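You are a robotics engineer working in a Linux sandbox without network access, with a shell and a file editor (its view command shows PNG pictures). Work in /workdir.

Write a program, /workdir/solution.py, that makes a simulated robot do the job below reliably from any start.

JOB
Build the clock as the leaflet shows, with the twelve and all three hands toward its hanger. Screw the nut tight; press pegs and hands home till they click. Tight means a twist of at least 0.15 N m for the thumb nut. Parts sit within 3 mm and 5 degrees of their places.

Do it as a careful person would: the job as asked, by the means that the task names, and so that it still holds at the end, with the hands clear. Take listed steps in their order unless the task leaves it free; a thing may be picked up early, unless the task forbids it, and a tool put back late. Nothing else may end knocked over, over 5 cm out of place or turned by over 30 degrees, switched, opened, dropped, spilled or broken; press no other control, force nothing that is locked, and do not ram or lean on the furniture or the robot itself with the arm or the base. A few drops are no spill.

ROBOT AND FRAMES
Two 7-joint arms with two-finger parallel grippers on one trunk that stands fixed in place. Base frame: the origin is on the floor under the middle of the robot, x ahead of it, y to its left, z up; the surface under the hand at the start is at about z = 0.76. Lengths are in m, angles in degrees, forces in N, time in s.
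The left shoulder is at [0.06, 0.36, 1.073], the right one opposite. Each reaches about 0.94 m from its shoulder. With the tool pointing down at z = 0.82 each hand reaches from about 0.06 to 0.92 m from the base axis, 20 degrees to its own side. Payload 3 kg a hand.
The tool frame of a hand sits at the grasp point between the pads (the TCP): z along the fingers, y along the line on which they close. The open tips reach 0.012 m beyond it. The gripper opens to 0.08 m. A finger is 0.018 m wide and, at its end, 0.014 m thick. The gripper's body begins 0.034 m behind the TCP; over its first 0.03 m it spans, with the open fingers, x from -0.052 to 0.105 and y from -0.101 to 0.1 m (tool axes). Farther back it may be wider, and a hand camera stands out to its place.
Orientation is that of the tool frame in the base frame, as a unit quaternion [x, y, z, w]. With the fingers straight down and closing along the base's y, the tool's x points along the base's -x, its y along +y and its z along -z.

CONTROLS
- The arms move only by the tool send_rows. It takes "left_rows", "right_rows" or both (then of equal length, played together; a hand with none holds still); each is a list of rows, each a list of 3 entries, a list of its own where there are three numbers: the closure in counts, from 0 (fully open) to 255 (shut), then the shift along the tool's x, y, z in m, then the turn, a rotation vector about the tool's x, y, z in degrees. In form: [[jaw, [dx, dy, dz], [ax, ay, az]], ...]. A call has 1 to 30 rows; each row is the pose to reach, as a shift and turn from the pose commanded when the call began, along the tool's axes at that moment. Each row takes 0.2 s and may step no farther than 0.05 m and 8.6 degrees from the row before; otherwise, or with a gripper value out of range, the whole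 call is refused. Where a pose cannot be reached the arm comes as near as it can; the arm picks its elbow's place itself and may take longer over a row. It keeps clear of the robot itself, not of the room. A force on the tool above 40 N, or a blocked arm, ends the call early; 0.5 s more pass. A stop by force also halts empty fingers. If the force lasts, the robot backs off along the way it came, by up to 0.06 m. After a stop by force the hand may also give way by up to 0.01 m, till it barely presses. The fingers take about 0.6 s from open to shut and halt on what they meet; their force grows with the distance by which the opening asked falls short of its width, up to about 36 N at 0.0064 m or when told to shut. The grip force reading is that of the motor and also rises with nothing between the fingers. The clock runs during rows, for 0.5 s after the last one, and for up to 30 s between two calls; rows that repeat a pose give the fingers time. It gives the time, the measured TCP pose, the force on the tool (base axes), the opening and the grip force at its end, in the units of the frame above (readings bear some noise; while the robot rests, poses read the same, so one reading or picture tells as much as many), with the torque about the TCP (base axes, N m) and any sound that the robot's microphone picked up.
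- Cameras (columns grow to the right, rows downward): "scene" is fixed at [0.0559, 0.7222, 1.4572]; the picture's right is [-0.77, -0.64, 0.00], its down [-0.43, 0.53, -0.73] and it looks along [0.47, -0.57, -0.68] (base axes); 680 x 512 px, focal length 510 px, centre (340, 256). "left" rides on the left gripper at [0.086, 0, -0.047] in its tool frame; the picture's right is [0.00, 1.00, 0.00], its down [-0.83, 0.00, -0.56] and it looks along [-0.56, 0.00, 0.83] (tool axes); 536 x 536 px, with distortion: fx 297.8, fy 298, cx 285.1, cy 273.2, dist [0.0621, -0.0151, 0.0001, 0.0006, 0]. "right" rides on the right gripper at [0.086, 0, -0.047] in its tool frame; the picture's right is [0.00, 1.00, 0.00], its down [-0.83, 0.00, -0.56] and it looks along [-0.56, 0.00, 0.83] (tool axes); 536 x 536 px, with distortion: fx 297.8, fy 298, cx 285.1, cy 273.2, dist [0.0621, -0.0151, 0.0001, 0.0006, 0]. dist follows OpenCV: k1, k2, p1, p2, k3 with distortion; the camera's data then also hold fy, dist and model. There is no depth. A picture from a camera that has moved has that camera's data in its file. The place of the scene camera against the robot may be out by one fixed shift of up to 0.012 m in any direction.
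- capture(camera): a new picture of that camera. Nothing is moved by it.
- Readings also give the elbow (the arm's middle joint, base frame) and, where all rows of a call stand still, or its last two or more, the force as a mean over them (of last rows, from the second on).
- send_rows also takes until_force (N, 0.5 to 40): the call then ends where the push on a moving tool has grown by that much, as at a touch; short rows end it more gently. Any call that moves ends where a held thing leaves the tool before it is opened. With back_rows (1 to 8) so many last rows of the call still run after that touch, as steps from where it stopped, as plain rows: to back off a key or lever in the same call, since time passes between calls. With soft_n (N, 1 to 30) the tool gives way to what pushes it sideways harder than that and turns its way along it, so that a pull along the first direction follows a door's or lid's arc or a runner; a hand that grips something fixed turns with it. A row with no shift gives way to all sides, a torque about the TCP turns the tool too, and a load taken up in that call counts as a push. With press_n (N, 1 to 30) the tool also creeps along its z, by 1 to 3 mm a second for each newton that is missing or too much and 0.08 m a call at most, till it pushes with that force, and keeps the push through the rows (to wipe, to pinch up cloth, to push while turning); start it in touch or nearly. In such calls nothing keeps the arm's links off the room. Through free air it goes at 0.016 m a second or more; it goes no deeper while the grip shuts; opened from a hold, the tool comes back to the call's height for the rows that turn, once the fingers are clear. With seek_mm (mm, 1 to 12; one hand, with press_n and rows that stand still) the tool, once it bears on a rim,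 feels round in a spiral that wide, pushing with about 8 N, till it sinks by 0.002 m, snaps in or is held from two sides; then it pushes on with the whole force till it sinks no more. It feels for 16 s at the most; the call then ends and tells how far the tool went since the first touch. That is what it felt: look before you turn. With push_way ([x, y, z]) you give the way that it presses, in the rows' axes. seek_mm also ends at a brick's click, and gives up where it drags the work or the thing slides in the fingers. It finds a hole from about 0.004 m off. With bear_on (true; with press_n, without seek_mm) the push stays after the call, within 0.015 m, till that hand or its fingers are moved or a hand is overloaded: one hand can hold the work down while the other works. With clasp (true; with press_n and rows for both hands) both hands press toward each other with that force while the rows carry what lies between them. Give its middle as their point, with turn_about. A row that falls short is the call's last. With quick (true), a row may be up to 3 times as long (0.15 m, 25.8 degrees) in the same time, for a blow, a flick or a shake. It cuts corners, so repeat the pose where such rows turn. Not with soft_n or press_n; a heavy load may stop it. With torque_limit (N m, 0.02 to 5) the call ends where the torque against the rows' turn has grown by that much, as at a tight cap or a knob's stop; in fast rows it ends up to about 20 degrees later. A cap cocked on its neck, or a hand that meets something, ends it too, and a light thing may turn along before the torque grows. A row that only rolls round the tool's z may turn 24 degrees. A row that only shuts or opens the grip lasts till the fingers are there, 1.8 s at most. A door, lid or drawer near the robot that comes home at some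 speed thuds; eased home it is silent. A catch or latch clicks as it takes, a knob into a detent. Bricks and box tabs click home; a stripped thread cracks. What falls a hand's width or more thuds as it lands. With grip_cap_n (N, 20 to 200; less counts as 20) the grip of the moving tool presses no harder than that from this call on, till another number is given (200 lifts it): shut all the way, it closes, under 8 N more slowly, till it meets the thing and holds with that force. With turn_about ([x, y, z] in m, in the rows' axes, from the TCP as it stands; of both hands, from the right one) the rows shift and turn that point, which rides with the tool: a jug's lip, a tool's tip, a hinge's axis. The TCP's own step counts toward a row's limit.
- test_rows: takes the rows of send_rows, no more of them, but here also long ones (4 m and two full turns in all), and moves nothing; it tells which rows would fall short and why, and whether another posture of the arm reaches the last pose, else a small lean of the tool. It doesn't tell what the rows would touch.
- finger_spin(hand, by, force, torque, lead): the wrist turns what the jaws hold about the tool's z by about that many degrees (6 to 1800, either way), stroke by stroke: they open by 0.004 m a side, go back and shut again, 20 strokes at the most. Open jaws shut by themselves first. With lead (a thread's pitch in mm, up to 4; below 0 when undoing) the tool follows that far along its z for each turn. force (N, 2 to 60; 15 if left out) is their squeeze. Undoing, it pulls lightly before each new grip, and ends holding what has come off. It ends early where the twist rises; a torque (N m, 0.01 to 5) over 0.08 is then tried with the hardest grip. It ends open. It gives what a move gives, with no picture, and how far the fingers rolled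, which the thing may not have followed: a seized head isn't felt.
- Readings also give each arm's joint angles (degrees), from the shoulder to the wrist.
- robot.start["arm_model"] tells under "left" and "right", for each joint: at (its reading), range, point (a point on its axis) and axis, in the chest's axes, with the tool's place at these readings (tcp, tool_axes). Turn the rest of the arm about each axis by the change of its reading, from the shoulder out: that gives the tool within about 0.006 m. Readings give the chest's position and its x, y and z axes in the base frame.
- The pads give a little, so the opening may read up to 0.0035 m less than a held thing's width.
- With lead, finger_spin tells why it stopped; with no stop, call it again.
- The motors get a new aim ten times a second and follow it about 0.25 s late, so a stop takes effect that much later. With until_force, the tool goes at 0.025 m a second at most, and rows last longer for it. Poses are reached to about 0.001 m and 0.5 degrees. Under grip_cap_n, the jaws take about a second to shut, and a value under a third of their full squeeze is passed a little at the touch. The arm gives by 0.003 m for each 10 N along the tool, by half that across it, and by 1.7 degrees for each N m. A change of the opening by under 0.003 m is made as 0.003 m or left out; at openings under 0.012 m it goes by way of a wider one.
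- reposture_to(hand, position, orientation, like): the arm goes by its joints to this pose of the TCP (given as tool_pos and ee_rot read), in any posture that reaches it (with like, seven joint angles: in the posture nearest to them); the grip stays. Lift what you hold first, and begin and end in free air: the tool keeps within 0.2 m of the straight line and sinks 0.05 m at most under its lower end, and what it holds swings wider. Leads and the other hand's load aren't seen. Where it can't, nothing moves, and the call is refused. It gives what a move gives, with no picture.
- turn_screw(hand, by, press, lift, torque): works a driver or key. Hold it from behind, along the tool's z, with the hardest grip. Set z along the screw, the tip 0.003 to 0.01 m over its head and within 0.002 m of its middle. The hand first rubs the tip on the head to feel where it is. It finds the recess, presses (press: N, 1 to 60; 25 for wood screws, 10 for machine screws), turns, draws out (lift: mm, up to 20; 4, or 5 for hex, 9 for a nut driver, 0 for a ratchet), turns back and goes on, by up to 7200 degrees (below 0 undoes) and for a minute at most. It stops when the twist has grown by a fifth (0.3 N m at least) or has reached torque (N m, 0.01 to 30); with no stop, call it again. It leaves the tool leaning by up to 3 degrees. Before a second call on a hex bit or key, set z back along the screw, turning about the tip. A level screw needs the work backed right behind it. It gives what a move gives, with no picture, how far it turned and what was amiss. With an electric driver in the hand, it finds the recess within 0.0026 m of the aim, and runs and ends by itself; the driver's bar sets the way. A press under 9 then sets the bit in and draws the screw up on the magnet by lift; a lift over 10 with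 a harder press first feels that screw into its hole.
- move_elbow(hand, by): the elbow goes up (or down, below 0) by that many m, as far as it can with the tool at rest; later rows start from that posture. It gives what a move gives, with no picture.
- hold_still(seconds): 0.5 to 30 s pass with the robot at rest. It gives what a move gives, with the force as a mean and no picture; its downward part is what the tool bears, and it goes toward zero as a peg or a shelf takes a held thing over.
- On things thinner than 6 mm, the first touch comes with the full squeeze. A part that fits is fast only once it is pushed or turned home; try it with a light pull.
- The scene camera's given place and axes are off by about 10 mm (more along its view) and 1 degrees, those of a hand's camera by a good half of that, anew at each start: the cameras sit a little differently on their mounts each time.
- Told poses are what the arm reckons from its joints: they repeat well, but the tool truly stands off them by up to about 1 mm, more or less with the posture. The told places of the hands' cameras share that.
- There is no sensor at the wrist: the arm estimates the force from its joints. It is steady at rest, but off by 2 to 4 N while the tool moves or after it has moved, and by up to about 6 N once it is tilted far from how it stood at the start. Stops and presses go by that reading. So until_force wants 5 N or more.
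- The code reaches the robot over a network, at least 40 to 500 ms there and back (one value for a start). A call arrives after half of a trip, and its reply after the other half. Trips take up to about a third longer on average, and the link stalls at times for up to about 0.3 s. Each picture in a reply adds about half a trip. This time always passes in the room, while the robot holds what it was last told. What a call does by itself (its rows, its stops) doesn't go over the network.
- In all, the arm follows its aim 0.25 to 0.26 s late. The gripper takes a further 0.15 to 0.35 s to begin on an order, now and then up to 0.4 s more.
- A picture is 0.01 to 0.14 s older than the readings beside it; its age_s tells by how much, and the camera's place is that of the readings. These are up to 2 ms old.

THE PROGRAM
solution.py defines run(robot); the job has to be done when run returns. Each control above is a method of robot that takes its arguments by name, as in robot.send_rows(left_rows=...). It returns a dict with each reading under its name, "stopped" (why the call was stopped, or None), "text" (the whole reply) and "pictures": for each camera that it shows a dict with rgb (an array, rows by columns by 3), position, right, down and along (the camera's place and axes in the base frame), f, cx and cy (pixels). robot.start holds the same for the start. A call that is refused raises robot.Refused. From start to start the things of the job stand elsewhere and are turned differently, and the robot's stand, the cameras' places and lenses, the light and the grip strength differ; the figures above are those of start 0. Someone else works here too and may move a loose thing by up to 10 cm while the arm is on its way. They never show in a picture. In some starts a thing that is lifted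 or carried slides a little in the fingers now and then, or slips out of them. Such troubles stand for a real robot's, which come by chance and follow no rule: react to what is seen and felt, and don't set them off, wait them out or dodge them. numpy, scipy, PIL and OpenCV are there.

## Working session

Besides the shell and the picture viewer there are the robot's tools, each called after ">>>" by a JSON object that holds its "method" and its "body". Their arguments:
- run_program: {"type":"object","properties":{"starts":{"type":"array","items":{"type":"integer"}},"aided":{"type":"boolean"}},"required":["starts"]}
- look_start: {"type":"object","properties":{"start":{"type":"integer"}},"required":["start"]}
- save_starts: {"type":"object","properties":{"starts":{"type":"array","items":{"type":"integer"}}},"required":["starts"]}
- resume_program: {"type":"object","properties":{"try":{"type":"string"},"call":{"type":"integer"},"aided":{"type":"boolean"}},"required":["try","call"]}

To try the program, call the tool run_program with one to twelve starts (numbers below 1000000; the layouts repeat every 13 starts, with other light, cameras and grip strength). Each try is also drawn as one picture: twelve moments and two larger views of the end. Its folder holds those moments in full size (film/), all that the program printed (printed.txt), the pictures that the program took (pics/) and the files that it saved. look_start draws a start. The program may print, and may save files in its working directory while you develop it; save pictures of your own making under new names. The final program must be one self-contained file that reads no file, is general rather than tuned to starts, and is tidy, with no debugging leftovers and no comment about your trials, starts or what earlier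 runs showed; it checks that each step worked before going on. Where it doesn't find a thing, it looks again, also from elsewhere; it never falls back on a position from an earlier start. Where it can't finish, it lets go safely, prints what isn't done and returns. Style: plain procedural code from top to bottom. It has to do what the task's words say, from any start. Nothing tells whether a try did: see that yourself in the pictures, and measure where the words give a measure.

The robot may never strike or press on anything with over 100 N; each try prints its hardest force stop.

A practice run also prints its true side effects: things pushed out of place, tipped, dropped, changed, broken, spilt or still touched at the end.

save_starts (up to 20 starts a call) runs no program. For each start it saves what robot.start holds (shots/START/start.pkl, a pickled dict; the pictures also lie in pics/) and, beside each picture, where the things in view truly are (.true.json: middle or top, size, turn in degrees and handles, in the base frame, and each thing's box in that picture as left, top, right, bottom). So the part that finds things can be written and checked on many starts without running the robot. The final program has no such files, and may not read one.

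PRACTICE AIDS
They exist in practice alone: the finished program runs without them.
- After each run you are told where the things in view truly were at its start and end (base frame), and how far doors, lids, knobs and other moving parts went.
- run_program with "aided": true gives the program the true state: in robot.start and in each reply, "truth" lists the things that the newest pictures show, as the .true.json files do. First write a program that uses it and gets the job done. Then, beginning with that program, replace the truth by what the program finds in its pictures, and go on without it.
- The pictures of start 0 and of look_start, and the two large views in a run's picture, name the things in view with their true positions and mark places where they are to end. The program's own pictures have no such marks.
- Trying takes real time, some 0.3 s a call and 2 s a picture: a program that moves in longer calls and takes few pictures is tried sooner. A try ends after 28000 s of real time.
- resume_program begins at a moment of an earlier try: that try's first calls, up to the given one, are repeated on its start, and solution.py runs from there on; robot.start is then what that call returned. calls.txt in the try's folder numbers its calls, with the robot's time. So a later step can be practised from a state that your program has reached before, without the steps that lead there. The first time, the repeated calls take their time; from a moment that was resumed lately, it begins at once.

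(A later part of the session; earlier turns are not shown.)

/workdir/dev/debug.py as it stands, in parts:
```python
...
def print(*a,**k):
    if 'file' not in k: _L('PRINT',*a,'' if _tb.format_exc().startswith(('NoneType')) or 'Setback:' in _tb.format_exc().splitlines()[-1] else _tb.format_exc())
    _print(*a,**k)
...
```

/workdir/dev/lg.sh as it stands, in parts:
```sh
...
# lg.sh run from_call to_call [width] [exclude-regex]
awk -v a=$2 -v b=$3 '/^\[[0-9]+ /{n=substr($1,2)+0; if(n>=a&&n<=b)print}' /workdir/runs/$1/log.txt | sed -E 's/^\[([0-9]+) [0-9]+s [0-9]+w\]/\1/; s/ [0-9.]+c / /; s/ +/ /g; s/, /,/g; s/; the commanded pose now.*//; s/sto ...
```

```bash
cd /workdir/dev; for s in 1 3 12 10; do echo == $s; grep "DROPPED\|PUSHED\|TRUE\|plan_shove\|PRINT\|==== set_peg\|Error\|Setback" ../runs/042_start$s/log.txt | awk '{$2="";$3=""; if ($0!=p) print; p=$0}' | cut -c1-150; done
```

```text
== 1
[207   DROPPED -22 [100.4, -40.2, 0.0] r108 yaw-98.0 tilt0
[222   TRUE before [100.4, -40.2, 0.0] r108 yaw-98.0 tilt0
[222   plan_shove v58 0.4c None
[222   PRINT Setback: the gold peg cannot be gripped where it lies.
[239   TRUE before [100.1, -39.7, 0.0] r108 yaw-98.0 tilt0
[239   plan_shove v65 0.5c None
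[239   PRINT Setback: the gold peg cannot be gripped where it lies.
[256   TRUE before [99.9, -39.7, 0.0] r107 yaw-98.0 tilt0
[256   plan_shove v72 0.5c None
[256   PRINT Setback: the gold peg cannot be gripped where it lies.
[273   TRUE before [100.0, -39.6, 0.0] r108 yaw-98.0 tilt0
[273   plan_shove v79 0.5c None
[273   PRINT Setback: the gold peg cannot be gripped where it lies.
[290   TRUE before [99.7, -39.6, 0.0] r107 yaw-98.0 tilt0
[290   plan_shove v86 0.4c None
[290   PRINT Setback: the gold peg cannot be gripped where it lies.
[307   TRUE before [99.9, -39.9, 0.0] r108 yaw-98.0 tilt0
[307   plan_shove v93 0.4c None
[307   PRINT Setback: the gold peg cannot be gripped where it lies.
[324   TRUE before [99.9, -39.8, 0.0] r108 yaw-98.0 tilt0
[324   plan_shove v100 0.4c None
[324   PRINT Setback: the gold peg cannot be gripped where it lies.
[341   TRUE before [99.9, -39.8, 0.0] r108 yaw-98.0 tilt0
[341   plan_shove v107 0.4c None
[341   PRINT Setback: the gold peg cannot be gripped where it lies.
[341   attempt v107 141.3c ==== set_peg 1 False
[343   TRUE before [99.9, -39.8, 0.0] r108 yaw-98.0 tilt0
[343   plan_shove v108 0.4c None
_L('TRUE  
raise   cannot be gripped where it lies')
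<run_path>.Setback:   peg cannot be gripped where it lies
[345   TRUE before [99.9, -39.8, 0.0] r108 yaw-98.0 tilt0
[345   plan_shove v109 0.4c None
[345   PRINT Setback: the gold peg cannot be gripped where it lies.
[359   plan_shove v115 0.4c None
[401   attempt v122 39.9c ==== set_peg 2 True
raise   does not come to lie the right way up')
<run_path>.Setback:   peg does not come to lie the right way up
[551   attempt v144 5.5c ==== set_peg 4 True
raise   did not close on the {part["kind"]}')
<run_path>.Setback:   did not close on the gold peg
[616   attempt v159 1.0c ==== set_peg 5 True
[616   plan_shove v159 2.7c right [150, 0, 0] [-68.7, -1.3, 24.0] [-87.7, 9.7, 24.0]
[619   TRUE before [-12.3, -227.8, 0.0] r228 yaw151.0 tilt90
[619   plan_shove v160 2.7c right [150, 0, 0] [-68.7, -1.3, 24.0] [-87.7, 9.7, 24.0]
[656   DROPPED 22 [98.7, 40.2, 0.0] r107 yaw98.0 tilt0
[672   TRUE before [98.7, 40.2, 0.0] r107 yaw98.0 tilt0
[672   plan_shove v172 0.3c None
[672   PRINT Setback: the gold peg cannot be gripped where it lies.
[688   TRUE before [97.4, 41.4, 0.0] r106 yaw98.0 tilt0
[688   plan_shove v179 0.3c None
[688   PRINT Setback: the gold peg cannot be gripped where it lies.
[704   TRUE before [97.3, 41.3, 0.0] r106 yaw98.0 tilt0
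[704   plan_shove v186 0.4c None
[704   PRINT Setback: the gold peg cannot be gripped where it lies.
[720   TRUE before [97.3, 41.2, 0.0] r106 yaw98.0 tilt0
[720   plan_shove v193 0.3c None
[720   PRINT Setback: the gold peg cannot be gripped where it lies.
[736   TRUE before [97.0, 41.4, 0.0] r105 yaw98.0 tilt0
[736   plan_shove v200 0.4c None
[736   PRINT Setback: the gold peg cannot be gripped where it lies.
[752   TRUE before [97.2, 41.3, 0.0] r106 yaw98.0 tilt0
[752   plan_shove v207 0.3c None
[752   PRINT Setback: the gold peg cannot be gripped where it lies.
[768   TRUE before [97.1, 41.1, 0.0] r105 yaw98.0 tilt0
[768   plan_shove v214 0.3c None
[768   PRINT Setback: the gold peg cannot be gripped where it lies.
[784   TRUE before [97.0, 41.3, 0.0] r105 yaw98.0 tilt0
[784   plan_shove v221 0.3c None
[784   PRINT Setback: the gold peg cannot be gripped where it lies.
[784   attempt v221 107.9c ==== set_peg 7 False
[786   TRUE before [97.0, 41.3, 0.0] r105 yaw98.0 tilt0
[786   plan_shove v222 0.3c None
_L('TRUE  
raise   cannot be gripped where it lies')
<run_path>.Setback:   peg cannot be gripped where it lies
[788   TRUE before [97.0, 41.3, 0.0] r105 yaw98.0 tilt0
[788   plan_shove v223 0.3c None
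[788   PRINT Setback: the gold peg cannot be gripped where it lies.
[804   TRUE before [97.2, 41.7, 0.0] r106 yaw98.0 tilt0
[804   plan_shove v230 0.3c None
[804   PRINT Setback: the gold peg cannot be gripped where it lies.
[820   TRUE before [97.5, 41.7, 0.0] r106 yaw98.0 tilt0
[820   plan_shove v237 0.3c None
[820   PRINT Setback: the gold peg cannot be gripped where it lies.
[836   TRUE before [97.3, 41.6, 0.0] r106 yaw98.0 tilt0
[836   plan_shove v244 0.4c None
[836   PRINT Setback: the gold peg cannot be gripped where it lies.
[852   TRUE before [97.3, 41.5, 0.0] r106 yaw98.0 tilt0
[852   plan_shove v251 0.4c None
[852   PRINT Setback: the gold peg cannot be gripped where it lies.
[868   TRUE before [97.4, 41.4, 0.0] r106 yaw98.0 tilt0
[868   plan_shove v258 0.3c None
[868   PRINT Setback: the gold peg cannot be gripped where it lies.
[884   TRUE before [97.3, 41.4, 0.0] r106 yaw98.0 tilt0
[884   plan_shove v265 0.3c None
[884   PRINT Setback: the gold peg cannot be gripped where it lies.
[900   TRUE before [97.2, 41.6, 0.0] r106 yaw98.0 tilt0
[900   plan_shove v272 0.3c None
[900   PRINT Setback: the gold peg cannot be gripped where it lies.
[900   attempt v272 111.1c ==== set_peg 8 False
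== 3
[207   DROPPED 22 [98.6, 40.0, 0.0] r106 yaw-141.0 tilt0
[223   TRUE before [98.6, 40.0, 0.0] r106 yaw-141.0 tilt0
[223   plan_shove v59 0.5c None
[223   PRINT Setback: the gold peg cannot be gripped where it lies.
[240   TRUE before [98.3, 40.4, 0.0] r106 yaw-141.0 tilt0
[240   plan_shove v66 2.6c left [-165, 0, 0] [34.9, 276.6, 34.1] [50.4, 280.8, 34.1]
[251   TRUE before [98.3, 40.4, 0.0] r106 yaw-141.0 tilt0
[251   plan_shove v68 2.5c left [-165, 0, 0] [36.0, 278.4, 28.1] [51.4, 282.6, 28.1]
[310   attempt v77 41.3c ==== set_peg 1 True
[366   DROPPED 112 [-41.0, 99.3, 0.0] r107 yaw-144.0 tilt0
[382   TRUE before [-41.0, 99.3, 0.0] r107 yaw-144.0 tilt0
[382   plan_shove v92 0.4c None
[382   PRINT Setback: the gold peg cannot be gripped where it lies.
[396   plan_shove v98 0.4c None
[458   attempt v105 46.8c ==== set_peg 2 True
[575   DROPPED -158 [-100.1, -40.3, 0.0] r108 yaw97.0 tilt0
[589   plan_shove v128 0.5c None
[630   attempt v135 31.9c ==== set_peg 4 True
[660   DROPPED -68 [40.0, -99.1, 0.0] r107 yaw155.0 tilt0
[673   TRUE before [40.0, -99.1, 0.0] r107 yaw155.0 tilt0
[673   plan_shove v145 2.5c left [90, 0, 0] [-9.3, 125.9, 29.2] [6.7, 125.9, 29.2]
[732   attempt v154 17.5c ==== set_peg 5 True
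[760   DROPPED 158 [-103.1, 52.5, 0.0] r116 yaw12.0 tilt90
[768   PUSHED [-89.1, 42.5, 0.0] r99 yaw11.0 tilt90
[784   TRUE before [-89.1, 42.5, 0.0] r99 yaw11.0 tilt90
[784   plan_shove v166 1.5c left [-105, 0, -15] [-165.5, 274.4, 20.4] [-169.3, 275.4, 19.9]
[796   TRUE before [-87.1, 42.5, 0.0] r97 yaw9.0 tilt90
[796   plan_shove v168 3.6c left [-30, 0, 0] [-152.9, 277.3, 29.2] [-166.8, 285.3, 29.2]
[807   TRUE before [-87.1, 42.5, 0.0] r97 yaw9.0 tilt90
[807   plan_shove v170 1.4c left [-105, 0, -15] [-163.4, 279.1, 20.4] [-167.2, 280.1, 19.9]
[819   TRUE before [-89.1, 42.5, 0.0] r99 yaw11.0 tilt90
[819   plan_shove v172 1.9c left [-105, 0, -15] [-166.4, 276.7, 20.5] [-170.2, 277.7, 20.0]
[830   TRUE before [-91.1, 42.5, 0.0] r101 yaw12.0 tilt90
[830   plan_shove v174 2.1c left [-105, 0, -15] [-167.4, 274.2, 21.0] [-175.0, 276.2, 19.9]
[842   TRUE before [-88.1, 42.5, 0.0] r98 yaw17.0 tilt90
[842   plan_shove v176 1.1c left [-75, 0, -15] [-167.7, 271.3, 20.4] [-171.5, 270.3, 19.9]
[854   TRUE before [-90.1, 40.5, 0.0] r99 yaw18.0 tilt90
[854   plan_shove v178 1.3c left [180, 30, 0] [-163.2, 282.5, 21.2] [-176.2, 282.5, 17.7]
[863   PRINT Setback: the gold peg does not come to lie the right way up.
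[930   attempt v194 118.7c ==== set_peg 7 True
raise   did not close on the {part["kind"]}')
<run_path>.Setback:   did not close on the gold peg
[974   attempt v202 0.8c ==== set_peg 8 True
== 12
raise   refused: {refusal}') from None
<run_path>.Setback:   refused: it found no way there; nothing moved
raise   slipped out of the fingers')
<run_path>.Setback:   peg slipped out of the fingers
[245   attempt v57 3.0c ==== set_peg 1 True
raise   does not come to lie the right way up')
<run_path>.Setback:   peg does not come to lie the right way up
[369   attempt v75 2.7c ==== set_peg 2 True
raise   slipped out of the fingers')
<run_path>.Setback:   peg slipped out of the fingers
[427   attempt v85 1.2c ==== set_peg 4 True
[454   DROPPED -158 [-98.0, -41.0, 0.0] r106 yaw39.0 tilt0
[470   TRUE before [-98.0, -41.0, 0.0] r106 yaw39.0 tilt0
[470   plan_shove v96 0.6c None
[470   PRINT Setback: the gold peg cannot be gripped where it lies.
[525   attempt v108 41.2c ==== set_peg 5 True
[553   DROPPED 158 [-99.1, 40.4, 0.0] r107 yaw-33.0 tilt0
[567   plan_shove v118 0.3c None
[573   plan_shove v120 0.3c None
[579   plan_shove v122 0.3c None
[585   plan_shove v124 0.3c None
[590   PRINT Setback: the gold peg is not where it was.
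[609   TRUE before [-124.3, 31.2, 0.0] r128 yaw125.0 tilt90
[609   plan_shove v133 2.5c left [180, 0, 0] [-161.2, 276.6, 34.6] [-161.2, 292.6, 34.6]
[621   TRUE before [-124.3, 31.2, 0.0] r128 yaw125.0 tilt90
[621   plan_shove v135 2.1c left [180, 0, 0] [-158.8, 274.8, 29.2] [-158.8, 290.8, 29.2]
[669   attempt v142 69.8c ==== set_peg 7 True
[711   DROPPED -112 [-40.1, -99.5, 0.0] r107 yaw144.0 tilt0
[725   plan_shove v154 0.5c None
[769   attempt v162 23.9c ==== set_peg 8 True
== 10
[66   TRUE before [16.4, -158.8, 0.0] r160 yaw-90.0 tilt0
[66   plan_shove v23 0.0c None
[66   PRINT Setback: the rubber washer cannot be gripped where it lies.
[206   PRINT Setback: the dial turned with the nut.
[262   PRINT Setback: the dial turned with the nut.
[317   PRINT Setback: the dial turned with the nut.
[372   PRINT Setback: the dial turned with the nut.
[427   PRINT Setback: the dial turned with the nut.
[482   PRINT Setback: the dial turned with the nut.
[537   PRINT Setback: the dial turned with the nut.
[592   PRINT Setback: the dial turned with the nut.
raise   does not come to lie the right way up')
<run_path>.Setback:   peg does not come to lie the right way up
[710   attempt v196 5.4c ==== set_peg 1 True
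raise   did not close on the {part["kind"]}')
<run_path>.Setback:   did not close on the gold peg
[762   PRINT Setback: the gold peg slipped out of the fingers.
[782   TRUE before [15.1, -115.9, 0.0] r117 yaw-109.0 tilt90
[782   plan_shove v211 0.3c None
[782   PRINT Setback: the gold peg cannot be gripped where it lies.
[799   TRUE before [15.1, -116.2, 0.0] r117 yaw-109.0 tilt90
[799   plan_shove v218 0.4c None
[799   PRINT Setback: the gold peg cannot be gripped where it lies.
[816   TRUE before [15.1, -116.1, 0.0] r117 yaw-109.0 tilt90
[816   plan_shove v225 0.3c None
[816   PRINT Setback: the gold peg cannot be gripped where it lies.
[833   TRUE before [15.1, -115.9, 0.0] r117 yaw-109.0 tilt90
[833   plan_shove v232 0.5c right [-135, 0, 0] [-42.5, 94.6, 24.0] [-45.3, 91.8, 24.0]
[846   TRUE before [15.1, -114.9, 0.0] r116 yaw71.0 tilt90
[846   plan_shove v234 0.5c right [-135, 0, 0] [-42.0, 96.1, 24.0] [-44.8, 93.3, 24.0]
[859   TRUE before [15.1, -116.9, 0.0] r118 yaw-109.0 tilt90
[859   plan_shove v236 0.6c right [-135, 0, 0] [-42.8, 94.1, 24.0] [-45.6, 91.3, 24.0]
[872   TRUE before [16.1, -112.9, 0.0] r114 yaw70.0 tilt90
[872   plan_shove v238 0.6c right [-135, 0, 0] [-41.2, 97.4, 24.0] [-44.1, 94.6, 24.0]
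[885   TRUE before [13.1, -115.9, 0.0] r117 yaw-109.0 tilt90
[885   plan_shove v240 0.6c right [-135, 0, 0] [-43.7, 94.4, 24.0] [-46.6, 91.6, 24.0]
[898   TRUE before [14.1, -113.9, 0.0] r115 yaw71.0 tilt90
[898   plan_shove v242 0.6c right [-135, 0, 0] [-43.0, 96.6, 24.0] [-45.8, 93.7, 24.0]
[911   TRUE before [13.1, -115.9, 0.0] r117 yaw-109.0 tilt90
[911   plan_shove v244 0.6c right [-135, 0, 0] [-43.7, 94.6, 24.0] [-46.5, 91.8, 24.0]
[921   PRINT Setback: the gold peg does not come to lie the right way up.
[938   TRUE before [14.1, -114.1, 0.0] r115 yaw70.0 tilt90
[938   plan_shove v252 0.3c None
[938   PRINT Setback: the gold peg cannot be gripped where it lies.
[955   TRUE before [14.0, -113.8, 0.0] r115 yaw70.0 tilt90
[955   plan_shove v259 0.3c None
[955   PRINT Setback: the gold peg cannot be gripped where it lies.
[972   TRUE before [14.3, -114.4, 0.0] r115 yaw70.0 tilt90
[972   plan_shove v266 0.3c None
[972   PRINT Setback: the gold peg cannot be gripped where it lies.
[972   attempt v266 210.6c ==== set_peg 2 False
[974   TRUE before [14.3, -114.4, 0.0] r115 yaw70.0 tilt90
[974   plan_shove v267 0.3c None
_L('TRUE  
raise   cannot be gripped where it lies')
<run_path>.Setback:   peg cannot be gripped where it lies
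[976   TRUE before [14.3, -114.4, 0.0] r115 yaw70.0 tilt90
[976   plan_shove v268 0.3c None
[976   PRINT Setback: the gold peg cannot be gripped where it lies.
[993   TRUE before [13.5, -113.6, 0.0] r114 yaw70.0 tilt90
[993   plan_shove v275 0.3c None
[993   PRINT Setback: the gold peg cannot be gripped where it lies.
[1010   TRUE before [13.8, -113.9, 0.0] r115 yaw70.0 tilt90
[1010   plan_shove v282 0.3c None
[1010   PRINT Setback: the gold peg cannot be gripped where it lies.
[1027   TRUE before [13.6, -113.8, 0.0] r115 yaw70.0 tilt90
[1027   plan_shove v289 0.3c None
[1027   PRINT Setback: the gold peg cannot be gripped where it lies.
[1044   TRUE before [13.8, -113.8, 0.0] r115 yaw70.0 tilt90
[1044   plan_shove v296 0.3c None
[1044   PRINT Setback: the gold peg cannot be gripped where it lies.
[1061   TRUE before [13.9, -113.5, 0.0] r114 yaw70.0 tilt90
[1061   plan_shove v303 0.3c None
[1061   PRINT Setback: the gold peg cannot be gripped where it lies.
[1078   TRUE before [13.7, -113.8, 0.0] r115 yaw70.0 tilt90
[1078   plan_shove v310 0.3c None
[1078   PRINT Setback: the gold peg cannot be gripped where it lies.
[1095   TRUE before [13.6, -113.5, 0.0] r114 yaw70.0 tilt90
[1095   plan_shove v317 0.3c None
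[1095   PRINT Setback: the gold peg cannot be gripped where it lies.
[1095   attempt v317 160.6c ==== set_peg 4 False
[1097   TRUE before [13.6, -113.5, 0.0] r114 yaw70.0 tilt90
[1097   plan_shove v318 0.3c None
_L('TRUE  
raise   cannot be gripped where it lies')
<run_path>.Setback:   peg cannot be gripped where it lies
[1099   TRUE before [13.6, -113.5, 0.0] r114 yaw70.0 tilt90
[1099   plan_shove v319 0.3c None
[1099   PRINT Setback: the gold peg cannot be gripped where it lies.
[1116   TRUE before [13.7, -113.5, 0.0] r114 yaw70.0 tilt90
[1116   plan_shove v326 0.3c None
[1116   PRINT Setback: the gold peg cannot be gripped where it lies.
[1133   TRUE before [13.6, -113.6, 0.0] r114 yaw70.0 tilt90
[1133   plan_shove v333 0.3c None
[1133   PRINT Setback: the gold peg cannot be gripped where it lies.
[1150   TRUE before [13.6, -113.6, 0.0] r114 yaw70.0 tilt90
[1150   plan_shove v340 0.3c None
[1150   PRINT Setback: the gold peg cannot be gripped where it lies.
[1167   TRUE before [13.6, -113.6, 0.0] r114 yaw70.0 tilt90
[1167   plan_shove v347 0.3c None
[1167   PRINT Setback: the gold peg cannot be gripped where it lies.
[1184   TRUE before [13.7, -113.6, 0.0] r114 yaw70.0 tilt90
[1184   plan_shove v354 0.3c None
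[1184   PRINT Setback: the gold peg cannot be gripped where it lies.
[1201   TRUE before [14.0, -113.8, 0.0] r115 yaw70.0 tilt90
[1201   plan_shove v361 0.3c None
[1201   PRINT Setback: the gold peg cannot be gripped where it lies.
[1244   attempt v372 153.9c ==== set_peg 5 True
[1247   TRUE before [15.2, -113.4, 0.0] r114 yaw70.0 tilt90
[1247   plan_shove v373 0.3c None
_L('TRUE  
raise   cannot be gripped where it lies')
<run_path>.Setback:   peg cannot be gripped where it lies
[1295   attempt v381 2.2c ==== set_peg 7 True
[1325   DROPPED -112 [-39.6, -99.6, 0.0] r107 yaw25.0 tilt0
[1340   TRUE before [-39.6, -99.6, 0.0] r107 yaw25.0 tilt0
[1340   plan_shove v392 0.4c None
[1340   PRINT Setback: the gold peg cannot be gripped where it lies.
[1356   TRUE before [-40.3, -98.9, 0.0] r107 yaw25.0 tilt0
[1356   plan_shove v399 0.4c None
[1356   PRINT Setback: the gold peg cannot be gripped where it lies.
[1370   plan_shove v405 0.6c None
[1376   TRUE before [-40.2, -98.9, 0.0] r107 yaw25.0 tilt0
[1376   plan_shove v407 3.1c right [-90, 0, -15] [-111.8, 117.7, 26.3] [-127.5, 117.7, 24.2]
[1389   TRUE before [-40.2, -98.9, 0.0] r107 yaw24.0 tilt0
[1389   plan_shove v409 4.8c right [15, 0, 0] [-105.3, 109.7, 29.1] [-101.1, 94.2, 29.1]
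[1450   attempt v418 102.0c ==== set_peg 8 True
```

```bash
cd /workdir/dev; sed -n 1,135p ../runs/042_start10/log.txt | grep -v "step_aside\|^      gold peg\|^      red peg" | cut -c1-190 | sed 's/stopped in row/SR/; s/the force on the tool changed by as much as was asked.*//'
```

```text
[20 21s 28w] calibrate v8 0.8c right [-1.1, -0.2, 3.5] [ 0.21  0.05 -0.37] off[0.1, 0.6, -1.5] board[ 0.5796 -0.1751  0.769 ] -0.13
[37 40s 55w] calibrate v15 0.9c left [10.3, 0.2, -12.5] [-0.78  0.08 -0.77] off[1.3, 0.6, -1.5] board[ 0.5796 -0.1751  0.769 ] -0.13
[49 57s 76w] locate_shaft v20 0.0c True [0.5196 0.0498 0.769 ]
[49 57s 76w] locate_hanger v20 0.0c True -0.23
[49 57s 103w] list_parts v20 17.8c 
      dial b[-5.6, 459.9, 14.3] up1.00 hd139.8 err[0.1, -0.2, 1.3] true yaw140 tilt0 q0.00
      nut b[-100.6, -105.9, 4.5] up1.00 hd-149.4 err[-1.2, -0.7, 0.5] true yaw15 tilt0 q0.93
      brass washer b[-45.2, -145.7, 10.0] up1.00 hd-50.3 err[-0.9, -0.7, 0.0] true yaw0 tilt0 q0.96
      second hand b[-161.1, 588.9, 5.0] up1.00 hd-116.2 q0.75
      rubber washer b[14.8, -145.9, 10.5] up1.00 hd174.6 err[-0.9, -1.1, 0.5] true yaw0 tilt0 q0.92
      minute hand b[-163.6, -29.7, 4.5] up1.00 hd-24.9 q0.76
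      hour hand b[-125.7, 84.3, 4.5] up1.00 hd-90.3 q0.78
      rubber washer b[-58.0, 193.9, 1.5] up1.00 hd116.1 err[-72.9, 338.9, -8.5] true yaw0 tilt0 q0.55
[49 57s 103w] attempt v20 19.9c ==== take_stock None True
[49 57s 107w] plan_grip v20 2.3c right shift c11.6 [63, 0, 12] b[-225.9, 109.1, 10.7] w0.014 o0.022
[51 80s 123w] look_again v21 0.1c gold peg b[-222.8, 107.7, -2.0] up-0.00 hd66.1 err[-0.5, 0.3, 0.0] true yaw-24 tilt90 q0.94 n1
[51 80s 125w] plan_grip v21 2.1c right shift c11.5 [66, 0, 12] b[-225.3, 108.8, 10.7] w0.014 o0.022
[54 85s 130w] look_again v22 0.3c gold peg b[-223.1, 107.6, -2.0] up0.00 hd66.4 err[-0.8, 0.2, 0.0] true yaw-24 tilt90 q0.93 n2
[54 85s 133w] plan_grip v22 2.0c right shift c11.4 [66, 0, 12] b[-225.6, 108.7, 10.7] w0.014 o0.022
[58 93s 141w] pick_up v22 0.0c right shift gap 0.0122
[63 100s 155w] put_down v22 0.1c right None
[63 100s 155w] attempt v22 7.0c ==== secure_edge_pegs None True
[63 100s 158w] plan_grip v22 3.9c None
[66 110s 168w] TRUE before [16.4, -158.8, 0.0] r160 yaw-90.0 tilt0
[66 110s 168w] plan_shove v23 0.0c None
[66 110s 168w] PRINT Setback: the rubber washer cannot be gripped where it lies. 
[79 129s 204w] list_parts v28 18.1c 
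      dial b[-5.6, 460.1, 14.2] up1.00 hd139.8 err[0.1, 0.0, 1.2] true yaw140 tilt0 q0.00
      nut b[-100.5, -106.0, 4.5] up1.00 hd54.3 err[-1.1, -0.8, 0.5] true yaw15 tilt0 q0.94
      brass washer b[-45.2, -145.8, 10.0] up1.00 hd145.7 err[-0.8, -0.9, 0.0] true yaw0 tilt0 q0.96
      second hand b[-161.0, 588.8, 5.0] up1.00 hd-116.1 q0.78
      rubber washer b[14.8, -145.9, 10.5] up1.00 hd-180.0 err[-0.9, -1.0, 0.5] true yaw0 tilt0 q0.91
      minute hand b[-163.7, -29.8, 4.5] up1.00 hd-24.8 q0.77
      hour hand b[-125.9, 84.4, 4.5] up1.00 hd-90.1 q0.79
[83 151s 220w] locate_shaft v30 0.0c True [0.5205 0.0499 0.7689]
[83 151s 220w] seen_on_shaft v30 0.0c None
[83 151s 222w] plan_grip v30 1.6c right fit c0.2 [-60, 0, 0] b[14.8, -145.9, 18.5] w0.026 o0.034
[85 155s 226w] look_again v31 0.2c rubber washer b[15.3, -144.6, 10.5] up1.00 hd-165.0 err[-0.4, 0.3, 0.5] true yaw0 tilt0 q0.97 n1
[85 155s 228w] plan_grip v31 1.4c right fit c0.1 [-60, 0, 0] b[15.3, -144.6, 18.5] w0.026 o0.034
[88 160s 234w] look_again v32 0.7c rubber washer b[15.1, -144.5, 10.5] up1.00 hd-65.8 err[-0.6, 0.3, 0.5] true yaw0 tilt0 q0.95 n2
[88 160s 236w] plan_grip v32 1.4c right fit c0.0 [-60, 0, 0] b[15.1, -144.5, 18.5] w0.026 o0.034
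[92 167s 243w] pick_up v32 0.0c right fit gap 0.0239
[95 172s 251w]   prior right hold[0.0, 0.0, 8.0] ax[ 0.  0. -1.] rubber washer b[-59.6, 225.2, 108.1] up1.00 hd88.4 err[-0.4, 0.3, 0.1] true yaw46 tilt2
[95 172s 251w] see_load v33 0.0c right hold[-0.3, -0.1, 6.8] ax[-0.02  0.   -1.  ] rubber washer b[-59.3, 225.1, 109.3] up1.00 hd152.7 err[-0.1, 0.1, 1.3] true yaw46 tilt2
[97 173s 253w] locate_shaft v34 0.0c True [0.5203 0.0497 0.7691]
[106 183s 273w] locate_shaft v36 0.0c True [0.5203 0.0496 0.7692]
[106 183s 273w] seen_on_shaft v36 0.0c rubber washer b[-59.8, 224.5, 27.7] up1.00 hd-180.0 err[-0.7, -0.4, 0.7] true yaw47 tilt0
[106 183s 273w] attempt v36 28.2c ==== fit_washer rubber washer True
[106 183s 273w] plan_grip v36 0.5c left fit c0.5 [-60, 0, 0] b[-5.6, 460.1, 25.2] w0.042 o0.050
[109 188s 280w] look_again_at_dial v37 0.5c dial b[-5.8, 459.8, 13.0] up1.00 hd140.0 err[-0.1, -0.3, 0.0] true yaw140 tilt0
[109 188s 280w] plan_grip v37 0.4c left fit c0.2 [-60, 0, 0] b[-5.8, 459.8, 24.0] w0.042 o0.050
[112 193s 287w] look_again_at_dial v38 0.8c dial b[-6.4, 459.6, 14.2] up1.00 hd140.0 err[-0.7, -0.5, 1.2] true yaw140 tilt0
[112 193s 287w] plan_grip v38 0.4c left fit c0.0 [-60, 0, 0] b[-6.4, 459.6, 25.2] w0.042 o0.050
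[116 200s 298w] pick_up v38 0.0c left fit gap 0.0407
[120 205s 308w]   prior left hold[0.0, 0.0, 11.0] ax[ 0. -0. -1.] dial b[-63.2, 225.1, 108.2] up1.00 hd-0.4 err[-1.1, 0.1, 0.2] true yaw0 tilt0
[120 205s 309w] see_held_dial v39 0.0c left hold[0.4, -0.2, 10.6] ax[ 0.  0. -1.] dial b[-62.7, 225.1, 108.5] up1.00 hd-0.6 err[-0.6, 0.2, 0.5] true yaw0 tilt0
[129 217s 329w] seen_on_shaft v41 0.1c dial b[-60.4, 224.6, 42.7] up1.00 hd-0.6 err[-1.2, 0.6, 0.7] true yaw-1 tilt0
[129 217s 329w] attempt v41 3.2c ==== fit_dial dial True
[129 217s 330w] plan_grip v41 1.1c right fit c0.4 [-45, 0, 0] b[-45.2, -145.8, 19.0] w0.024 o0.032
[131 220s 334w] look_again v42 0.2c brass washer b[-44.5, -146.0, 10.0] up1.00 hd-25.9 err[-0.2, -1.0, 0.0] true yaw0 tilt0 q0.87 n1
[131 220s 336w] plan_grip v42 1.0c right fit c0.1 [-45, 0, 0] b[-44.5, -146.0, 19.0] w0.024 o0.032
[134 225s 340w] look_again v43 0.4c brass washer b[-44.5, -145.6, 10.0] up1.00 hd-42.4 err[-0.2, -0.7, 0.0] true yaw0 tilt0 q0.90 n2
[134 225s 341w] plan_grip v43 1.0c right fit c0.0 [-45, 0, 0] b[-44.5, -145.6, 19.0] w0.024 o0.032
[138 231s 348w] pick_up v43 0.0c right fit gap 0.0228
[142 240s 363w]   prior right hold[0.0, 0.0, 9.0] ax[ 0. -0. -1.] brass washer b[-60.1, 224.4, 107.9] up1.00 hd136.0 err[0.0, -0.5, -0.1] true yaw30 tilt1
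[142 240s 363w] see_load v44 0.0c right hold[-0.2, 0.0, 8.1] ax[-0.01 -0.   -1.  ] brass washer b[-60.0, 224.4, 108.8] up1.00 hd161.9 err[0.2, -0.6, 0.8] true yaw30 tilt1
[144 242s 366w] locate_shaft v45 0.0c True [0.5207 0.0494 0.769 ]
[153 251s 379w] seen_on_shaft v47 0.0c brass washer b[-60.1, 224.4, 49.4] up1.00 hd-7.9 err[0.1, -0.5, 1.4] true yaw30 tilt0
[153 251s 379w] attempt v47 4.2c ==== fit_washer brass washer True
[153 251s 382w] plan_grip v47 2.6c right fit c0.3 [0, 0, 0] b[-100.5, -106.0, 13.5] w0.027 o0.035
[155 256s 387w] look_again v48 0.1c nut b[-97.7, -107.1, 13.5] up0.00 hd-34.3 err[1.7, -2.0, 9.5] true yaw15 tilt0 q0.66 n1
[155 256s 387w] plan_grip v48 0.1c right shift c7.4 [56, 0, 0] b[-97.7, -107.1, 20.0] w0.009 o0.017
[157 258s 390w] look_again v49 0.2c nut b[-99.9, -105.2, 4.5] up1.00 hd-121.6 err[-0.5, -0.1, 0.5] true yaw15 tilt0 q0.97 n2
[157 258s 390w] plan_grip v49 0.6c right fit c0.1 [60, 0, 0] b[-99.9, -105.2, 13.5] w0.027 o0.035
[160 262s 394w] look_again v50 0.3c nut b[-99.8, -105.2, 4.5] up1.00 hd52.7 err[-0.4, -0.1, 0.5] true yaw15 tilt0 q0.96 n3
[160 262s 395w] plan_grip v50 0.5c right fit c0.0 [60, 0, 0] b[-99.8, -105.2, 13.5] w0.027 o0.035
[164 269s 401w] pick_up v50 0.0c right fit gap 0.0255
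[167 272s 407w]   prior right hold[0.0, 0.0, 9.0] ax[ 0.  0. -1.] nut b[-59.8, 224.4, 108.3] up1.00 hd-132.6 err[-0.6, 0.4, 0.3] true yaw45 tilt0
[167 272s 407w] see_load v51 0.0c right hold[-0.1, -0.0, 8.3] ax[ 0.01  0.   -1.  ] nut b[-59.8, 224.5, 109.0] up1.00 hd105.3 err[-0.6, 0.5, 1.0] true yaw45 tilt0
[169 273s 410w] locate_shaft v52 0.0c True [0.5194 0.0502 0.769 ]
[172 278s 421w]     send_rows right {'until_force': 6} [0.5203, 0.0501, 0.8356] F [-0.9, -0.4, 1.2] gap 0.0255 ["SR 11 (right hand): the force on the tool changed by as much as w
[173 344s 568w]     finger_spin right {} [0.5197, 0.0491, 0.8335] F [-0.4, 0.7, 1.1] gap 0.0399 ['fingers rolled: 1080.0', 'strokes: 7']
[175 408s 770w]     finger_spin right {} [0.5199, 0.0498, 0.8291] F [-1.1, 1.7, -1.6] gap 0.0399 ['fingers rolled: 900.0', 'strokes: 6']
[177 443s 883w]     finger_spin right {} [0.5189, 0.0496, 0.8314] F [-0.1, -1.5, -0.5] gap 0.0399 ['fingers rolled: 184.0', 'strokes: 4', 'stopped: the twist at the wrist rose to the torque 
[183 448s 892w] seen_on_shaft v54 0.0c nut b[-60.7, 224.7, 54.6] up1.00 hd-74.0 err[0.5, -0.3, 1.6] true yaw25 tilt0
[185 450s 896w] locate_hanger v55 0.0c True -0.16
[185 450s 896w] measure_clock v55 0.1c dial b[-61.1, 224.0, 42.4] up1.00 hd-6.2 err[0.0, 0.0, 0.4] true yaw-6 tilt0 hanger-0.2 shaft[0.519 0.049 0.769]
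[189 453s 902w] seen_on_shaft v57 0.0c nut b[-61.3, 224.2, 56.4] up1.00 hd-74.9 err[-0.1, -0.8, 3.4] true yaw25 tilt0
[195 473s 948w]     finger_spin right {} [0.5201, 0.0492, 0.8313] F [0.5, -0.2, -0.3] gap 0.0403 ['fingers rolled: -1.0', 'strokes: 2', 'stopped: it turns too hard, or the strokes slip, at a
[204 484s 969w]     send_rows right {} [0.5194, 0.0495, 0.8224] F [-0.5, 0.2, 2.1] gap 0.041 ['SR 1 (right hand): the torque grew by the amount asked; the commanded pose is now t
[206 487s 973w] turn_to_hanger v59 0.1c right None
[206 487s 973w] PRINT Setback: the dial turned with the nut. 
[219 502s 1007w] list_parts v64 12.4c 
```

```bash
cd /workdir/dev; grep "finger_spin" ../runs/042_start10/log.txt | sed -n 3,7p | cut -c1-420; grep -n "finger_spin" ../runs/042_start10/calls.txt | head -6 | cut -c1-260; grep -h "measure_clock" ../runs/0{36,37,39,40,42}_*/log.txt | awk '{for(i=1;i<=NF;i++) if($i~/^hd/) printf "%s ", substr($i,3)}'; echo; grep -h "finger_spin" ../runs/0{39,40}_*/log.txt | grep "torque asked" | grep -o "rolled: [0-9.]*', 'strokes: [0-9]*" | tr -d "a-z:'," | tr '\n' ';'
```

```text
[177 443s 883w]     finger_spin right {} [0.5189, 0.0496, 0.8314] F [-0.1, -1.5, -0.5] gap 0.0399 ['fingers rolled: 184.0', 'strokes: 4', 'stopped: the twist at the wrist rose to the torque asked for']
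[195 473s 948w]     finger_spin right {} [0.5201, 0.0492, 0.8313] F [0.5, -0.2, -0.3] gap 0.0403 ['fingers rolled: -1.0', 'strokes: 2', 'stopped: it turns too hard, or the strokes slip, at about 0.26 N m']
[233 542s 1078w]     finger_spin right {} [0.5189, 0.0495, 0.8312] F [-0.2, -1.2, -0.2] gap 0.0407 ['fingers rolled: 2.0', 'strokes: 2', 'stopped: the twist at the wrist rose to the torque asked for']
[251 570s 1132w]     finger_spin right {} [0.5192, 0.0493, 0.8308] F [-0.4, 0.1, 0.7] gap 0.0403 ['fingers rolled: -2.0', 'strokes: 2', 'stopped: it turns too hard, or the strokes slip, at about 0.26 N m']
[288 640s 1257w]     finger_spin right {} [0.5186, 0.0497, 0.8308] F [0.2, -0.4, -0.7] gap 0.0407 ['fingers rolled: 2.0', 'strokes: 2', 'stopped: the twist at the wrist rose to the torque asked for']
173:173 343.5 s finger_spin
175:175 407.5 s finger_spin
177:177 443.1 s finger_spin
195:195 472.8 s finger_spin
233:233 541.8 s finger_spin
251:251 570.3 s finger_spin
-1.2 -0.9 -0.8 -0.6 -0.1 0.2 -1.2 -0.9 -0.4 0.4 -1.5 -1.0 -1.0 0.1 -0.9 -0.1 -0.8 -0.3 -1.1 -0.0 -1.3 -0.5 0.0 -0.1 -1.2 -1.1 0.2 -1.8 -1.1 0.1 -0.7 -0.7 -6.2 -6.1 -6.2 -5.5 -5.6 -6.3 -6.2 -6.7 -0.8 -0.7 
 185.0  4; 184.0  4; 209.0  4; 185.0  4; 185.0  4; 209.0  4; 219.0  4; 184.0  4; 185.0  4; 184.0  4; 184.0  4; 140.0  3; 209.0  4; 209.0  4; 209.0  4; 209.0  4; 184.0  4; 209.0  4; 141.0  3; 184.0  4; 184.0  4; 208.0  5; 209.0  4;
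```

```bash
cd /workdir/dev; python - <<'E'
import glob,re
for f in sorted(glob.glob('/workdir/runs/03[679]_*/log.txt')+glob.glob('/workdir/runs/04[02]*/log.txt')):
    z=[];b=None
    for l in open(f):
        m=re.search(r'seen_on_shaft \S+ \S+ dial .*hd(\S+)',l)
        if m: b=float(m.group(1))
        m=re.search(r"finger_spin (\w+) \{\} \[\S+, \S+, (\S+)\] F (\[.*?\]).*rolled: (\S+)'",l)
        if m: z.append(f"{(float(m.group(2))-0.781)*1000:.1f}/{float(m.group(4)):.0f}")
        m=re.search(r'measure_clock .*hd(\S+).*hanger(\S+)',l)
        if m: print(f.split('/')[3][4:],z,b,'->',m.group(1),'d%.1f'%(float(m.group(1))-b)); break
E
```

```text
start125 ['51.8/1070', '50.6/900', '52.0/184'] -1.0 -> -1.2 d-0.2
start126 ['51.8/1070', '50.1/900', '50.6/184'] -0.1 -> -0.9 d-0.8
start127 ['52.7/1080', '50.6/900', '51.2/184'] 0.0 -> -0.8 d-0.8
start128 ['52.9/1070', '50.0/900', '50.9/184'] 0.1 -> -0.6 d-0.7
start129 ['52.2/1090', '51.3/900', '51.0/135'] 0.1 -> -0.1 d-0.2
start130 ['53.3/1070', '51.2/900', '51.6/209'] 0.1 -> 0.2 d0.1
start135 ['54.6/1070', '52.8/900', '51.4/184'] -0.3 -> -1.2 d-0.9
start136 ['55.0/1070', '50.2/900', '51.7/184'] -0.2 -> -0.9 d-0.7
start137 ['53.1/1070', '49.8/900', '50.1/185'] -0.3 -> -0.4 d-0.1
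start138 ['53.4/1070', '49.5/900', '49.4/184'] 0.3 -> 0.4 d0.1
start139 ['51.8/1070', '49.6/900', '51.4/209'] -0.7 -> -1.5 d-0.8
start140 ['53.3/1080', '50.7/900', '53.0/185'] -0.5 -> -1.0 d-0.5
start141 ['56.0/1070', '51.9/900', '51.9/185'] -0.3 -> -1.0 d-0.7
start143 ['52.4/1070', '50.0/900', '51.7/209'] 0.3 -> 0.1 d-0.2
start144 ['52.6/1070', '50.4/900', '51.2/219'] -0.3 -> -0.9 d-0.6
start145 ['51.5/1080', '49.3/900', '50.6/184'] -0.2 -> -0.1 d0.1
start146 ['52.8/1070', '49.6/900', '49.9/185'] 0.2 -> -0.8 d-1.0
start147 ['52.5/1080', '49.7/900', '49.8/184'] -0.1 -> -0.3 d-0.2
start148 ['54.6/1070', '51.3/900', '51.8/184'] -0.5 -> -1.1 d-0.6
start142 ['51.7/1090', '49.7/900', '52.7/140'] 0.1 -> -0.0 d-0.1
start149 ['52.7/1070', '49.5/900', '51.1/209'] -0.5 -> -1.3 d-0.8
start150 ['52.5/1070', '51.1/900', '50.8/209'] -0.2 -> -0.5 d-0.3
start151 ['51.8/1070', '48.6/900', '48.6/209'] -0.0 -> 0.0 d0.0
start152 ['52.7/1070', '52.0/900', '50.6/209'] -0.4 -> -0.1 d0.3
start153 ['52.7/1080', '50.2/900', '50.9/184'] -0.6 -> -1.2 d-0.6
start154 ['52.5/1070', '51.4/900', '50.8/209'] -0.1 -> -1.1 d-1.0
start155 ['53.8/1090', '50.8/900', '49.8/141'] 0.4 -> 0.2 d-0.2
start156 ['53.2/1070', '51.0/900', '50.4/184'] -1.4 -> -1.8 d-0.4
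start157 ['53.4/1070', '50.2/900', '50.9/184'] -0.5 -> -1.1 d-0.6
start158 ['53.4/1060', '51.3/900', '51.3/208'] -0.2 -> 0.1 d0.3
start159 ['51.2/1070', '49.7/900', '49.8/209'] -0.1 -> -0.7 d-0.6
start1 ['54.0/1070', '51.2/900', '51.0/184'] -0.5 -> -0.7 d-0.2
start10 ['52.5/1080', '48.1/900', '50.4/184'] -0.6 -> -6.2 d-5.6
start12 ['51.5/1090', '49.2/900', '51.1/184'] -0.0 -> -0.8 d-0.8
start3 ['53.8/1070', '50.4/900', '49.4/209'] -0.0 -> -0.7 d-0.7
```

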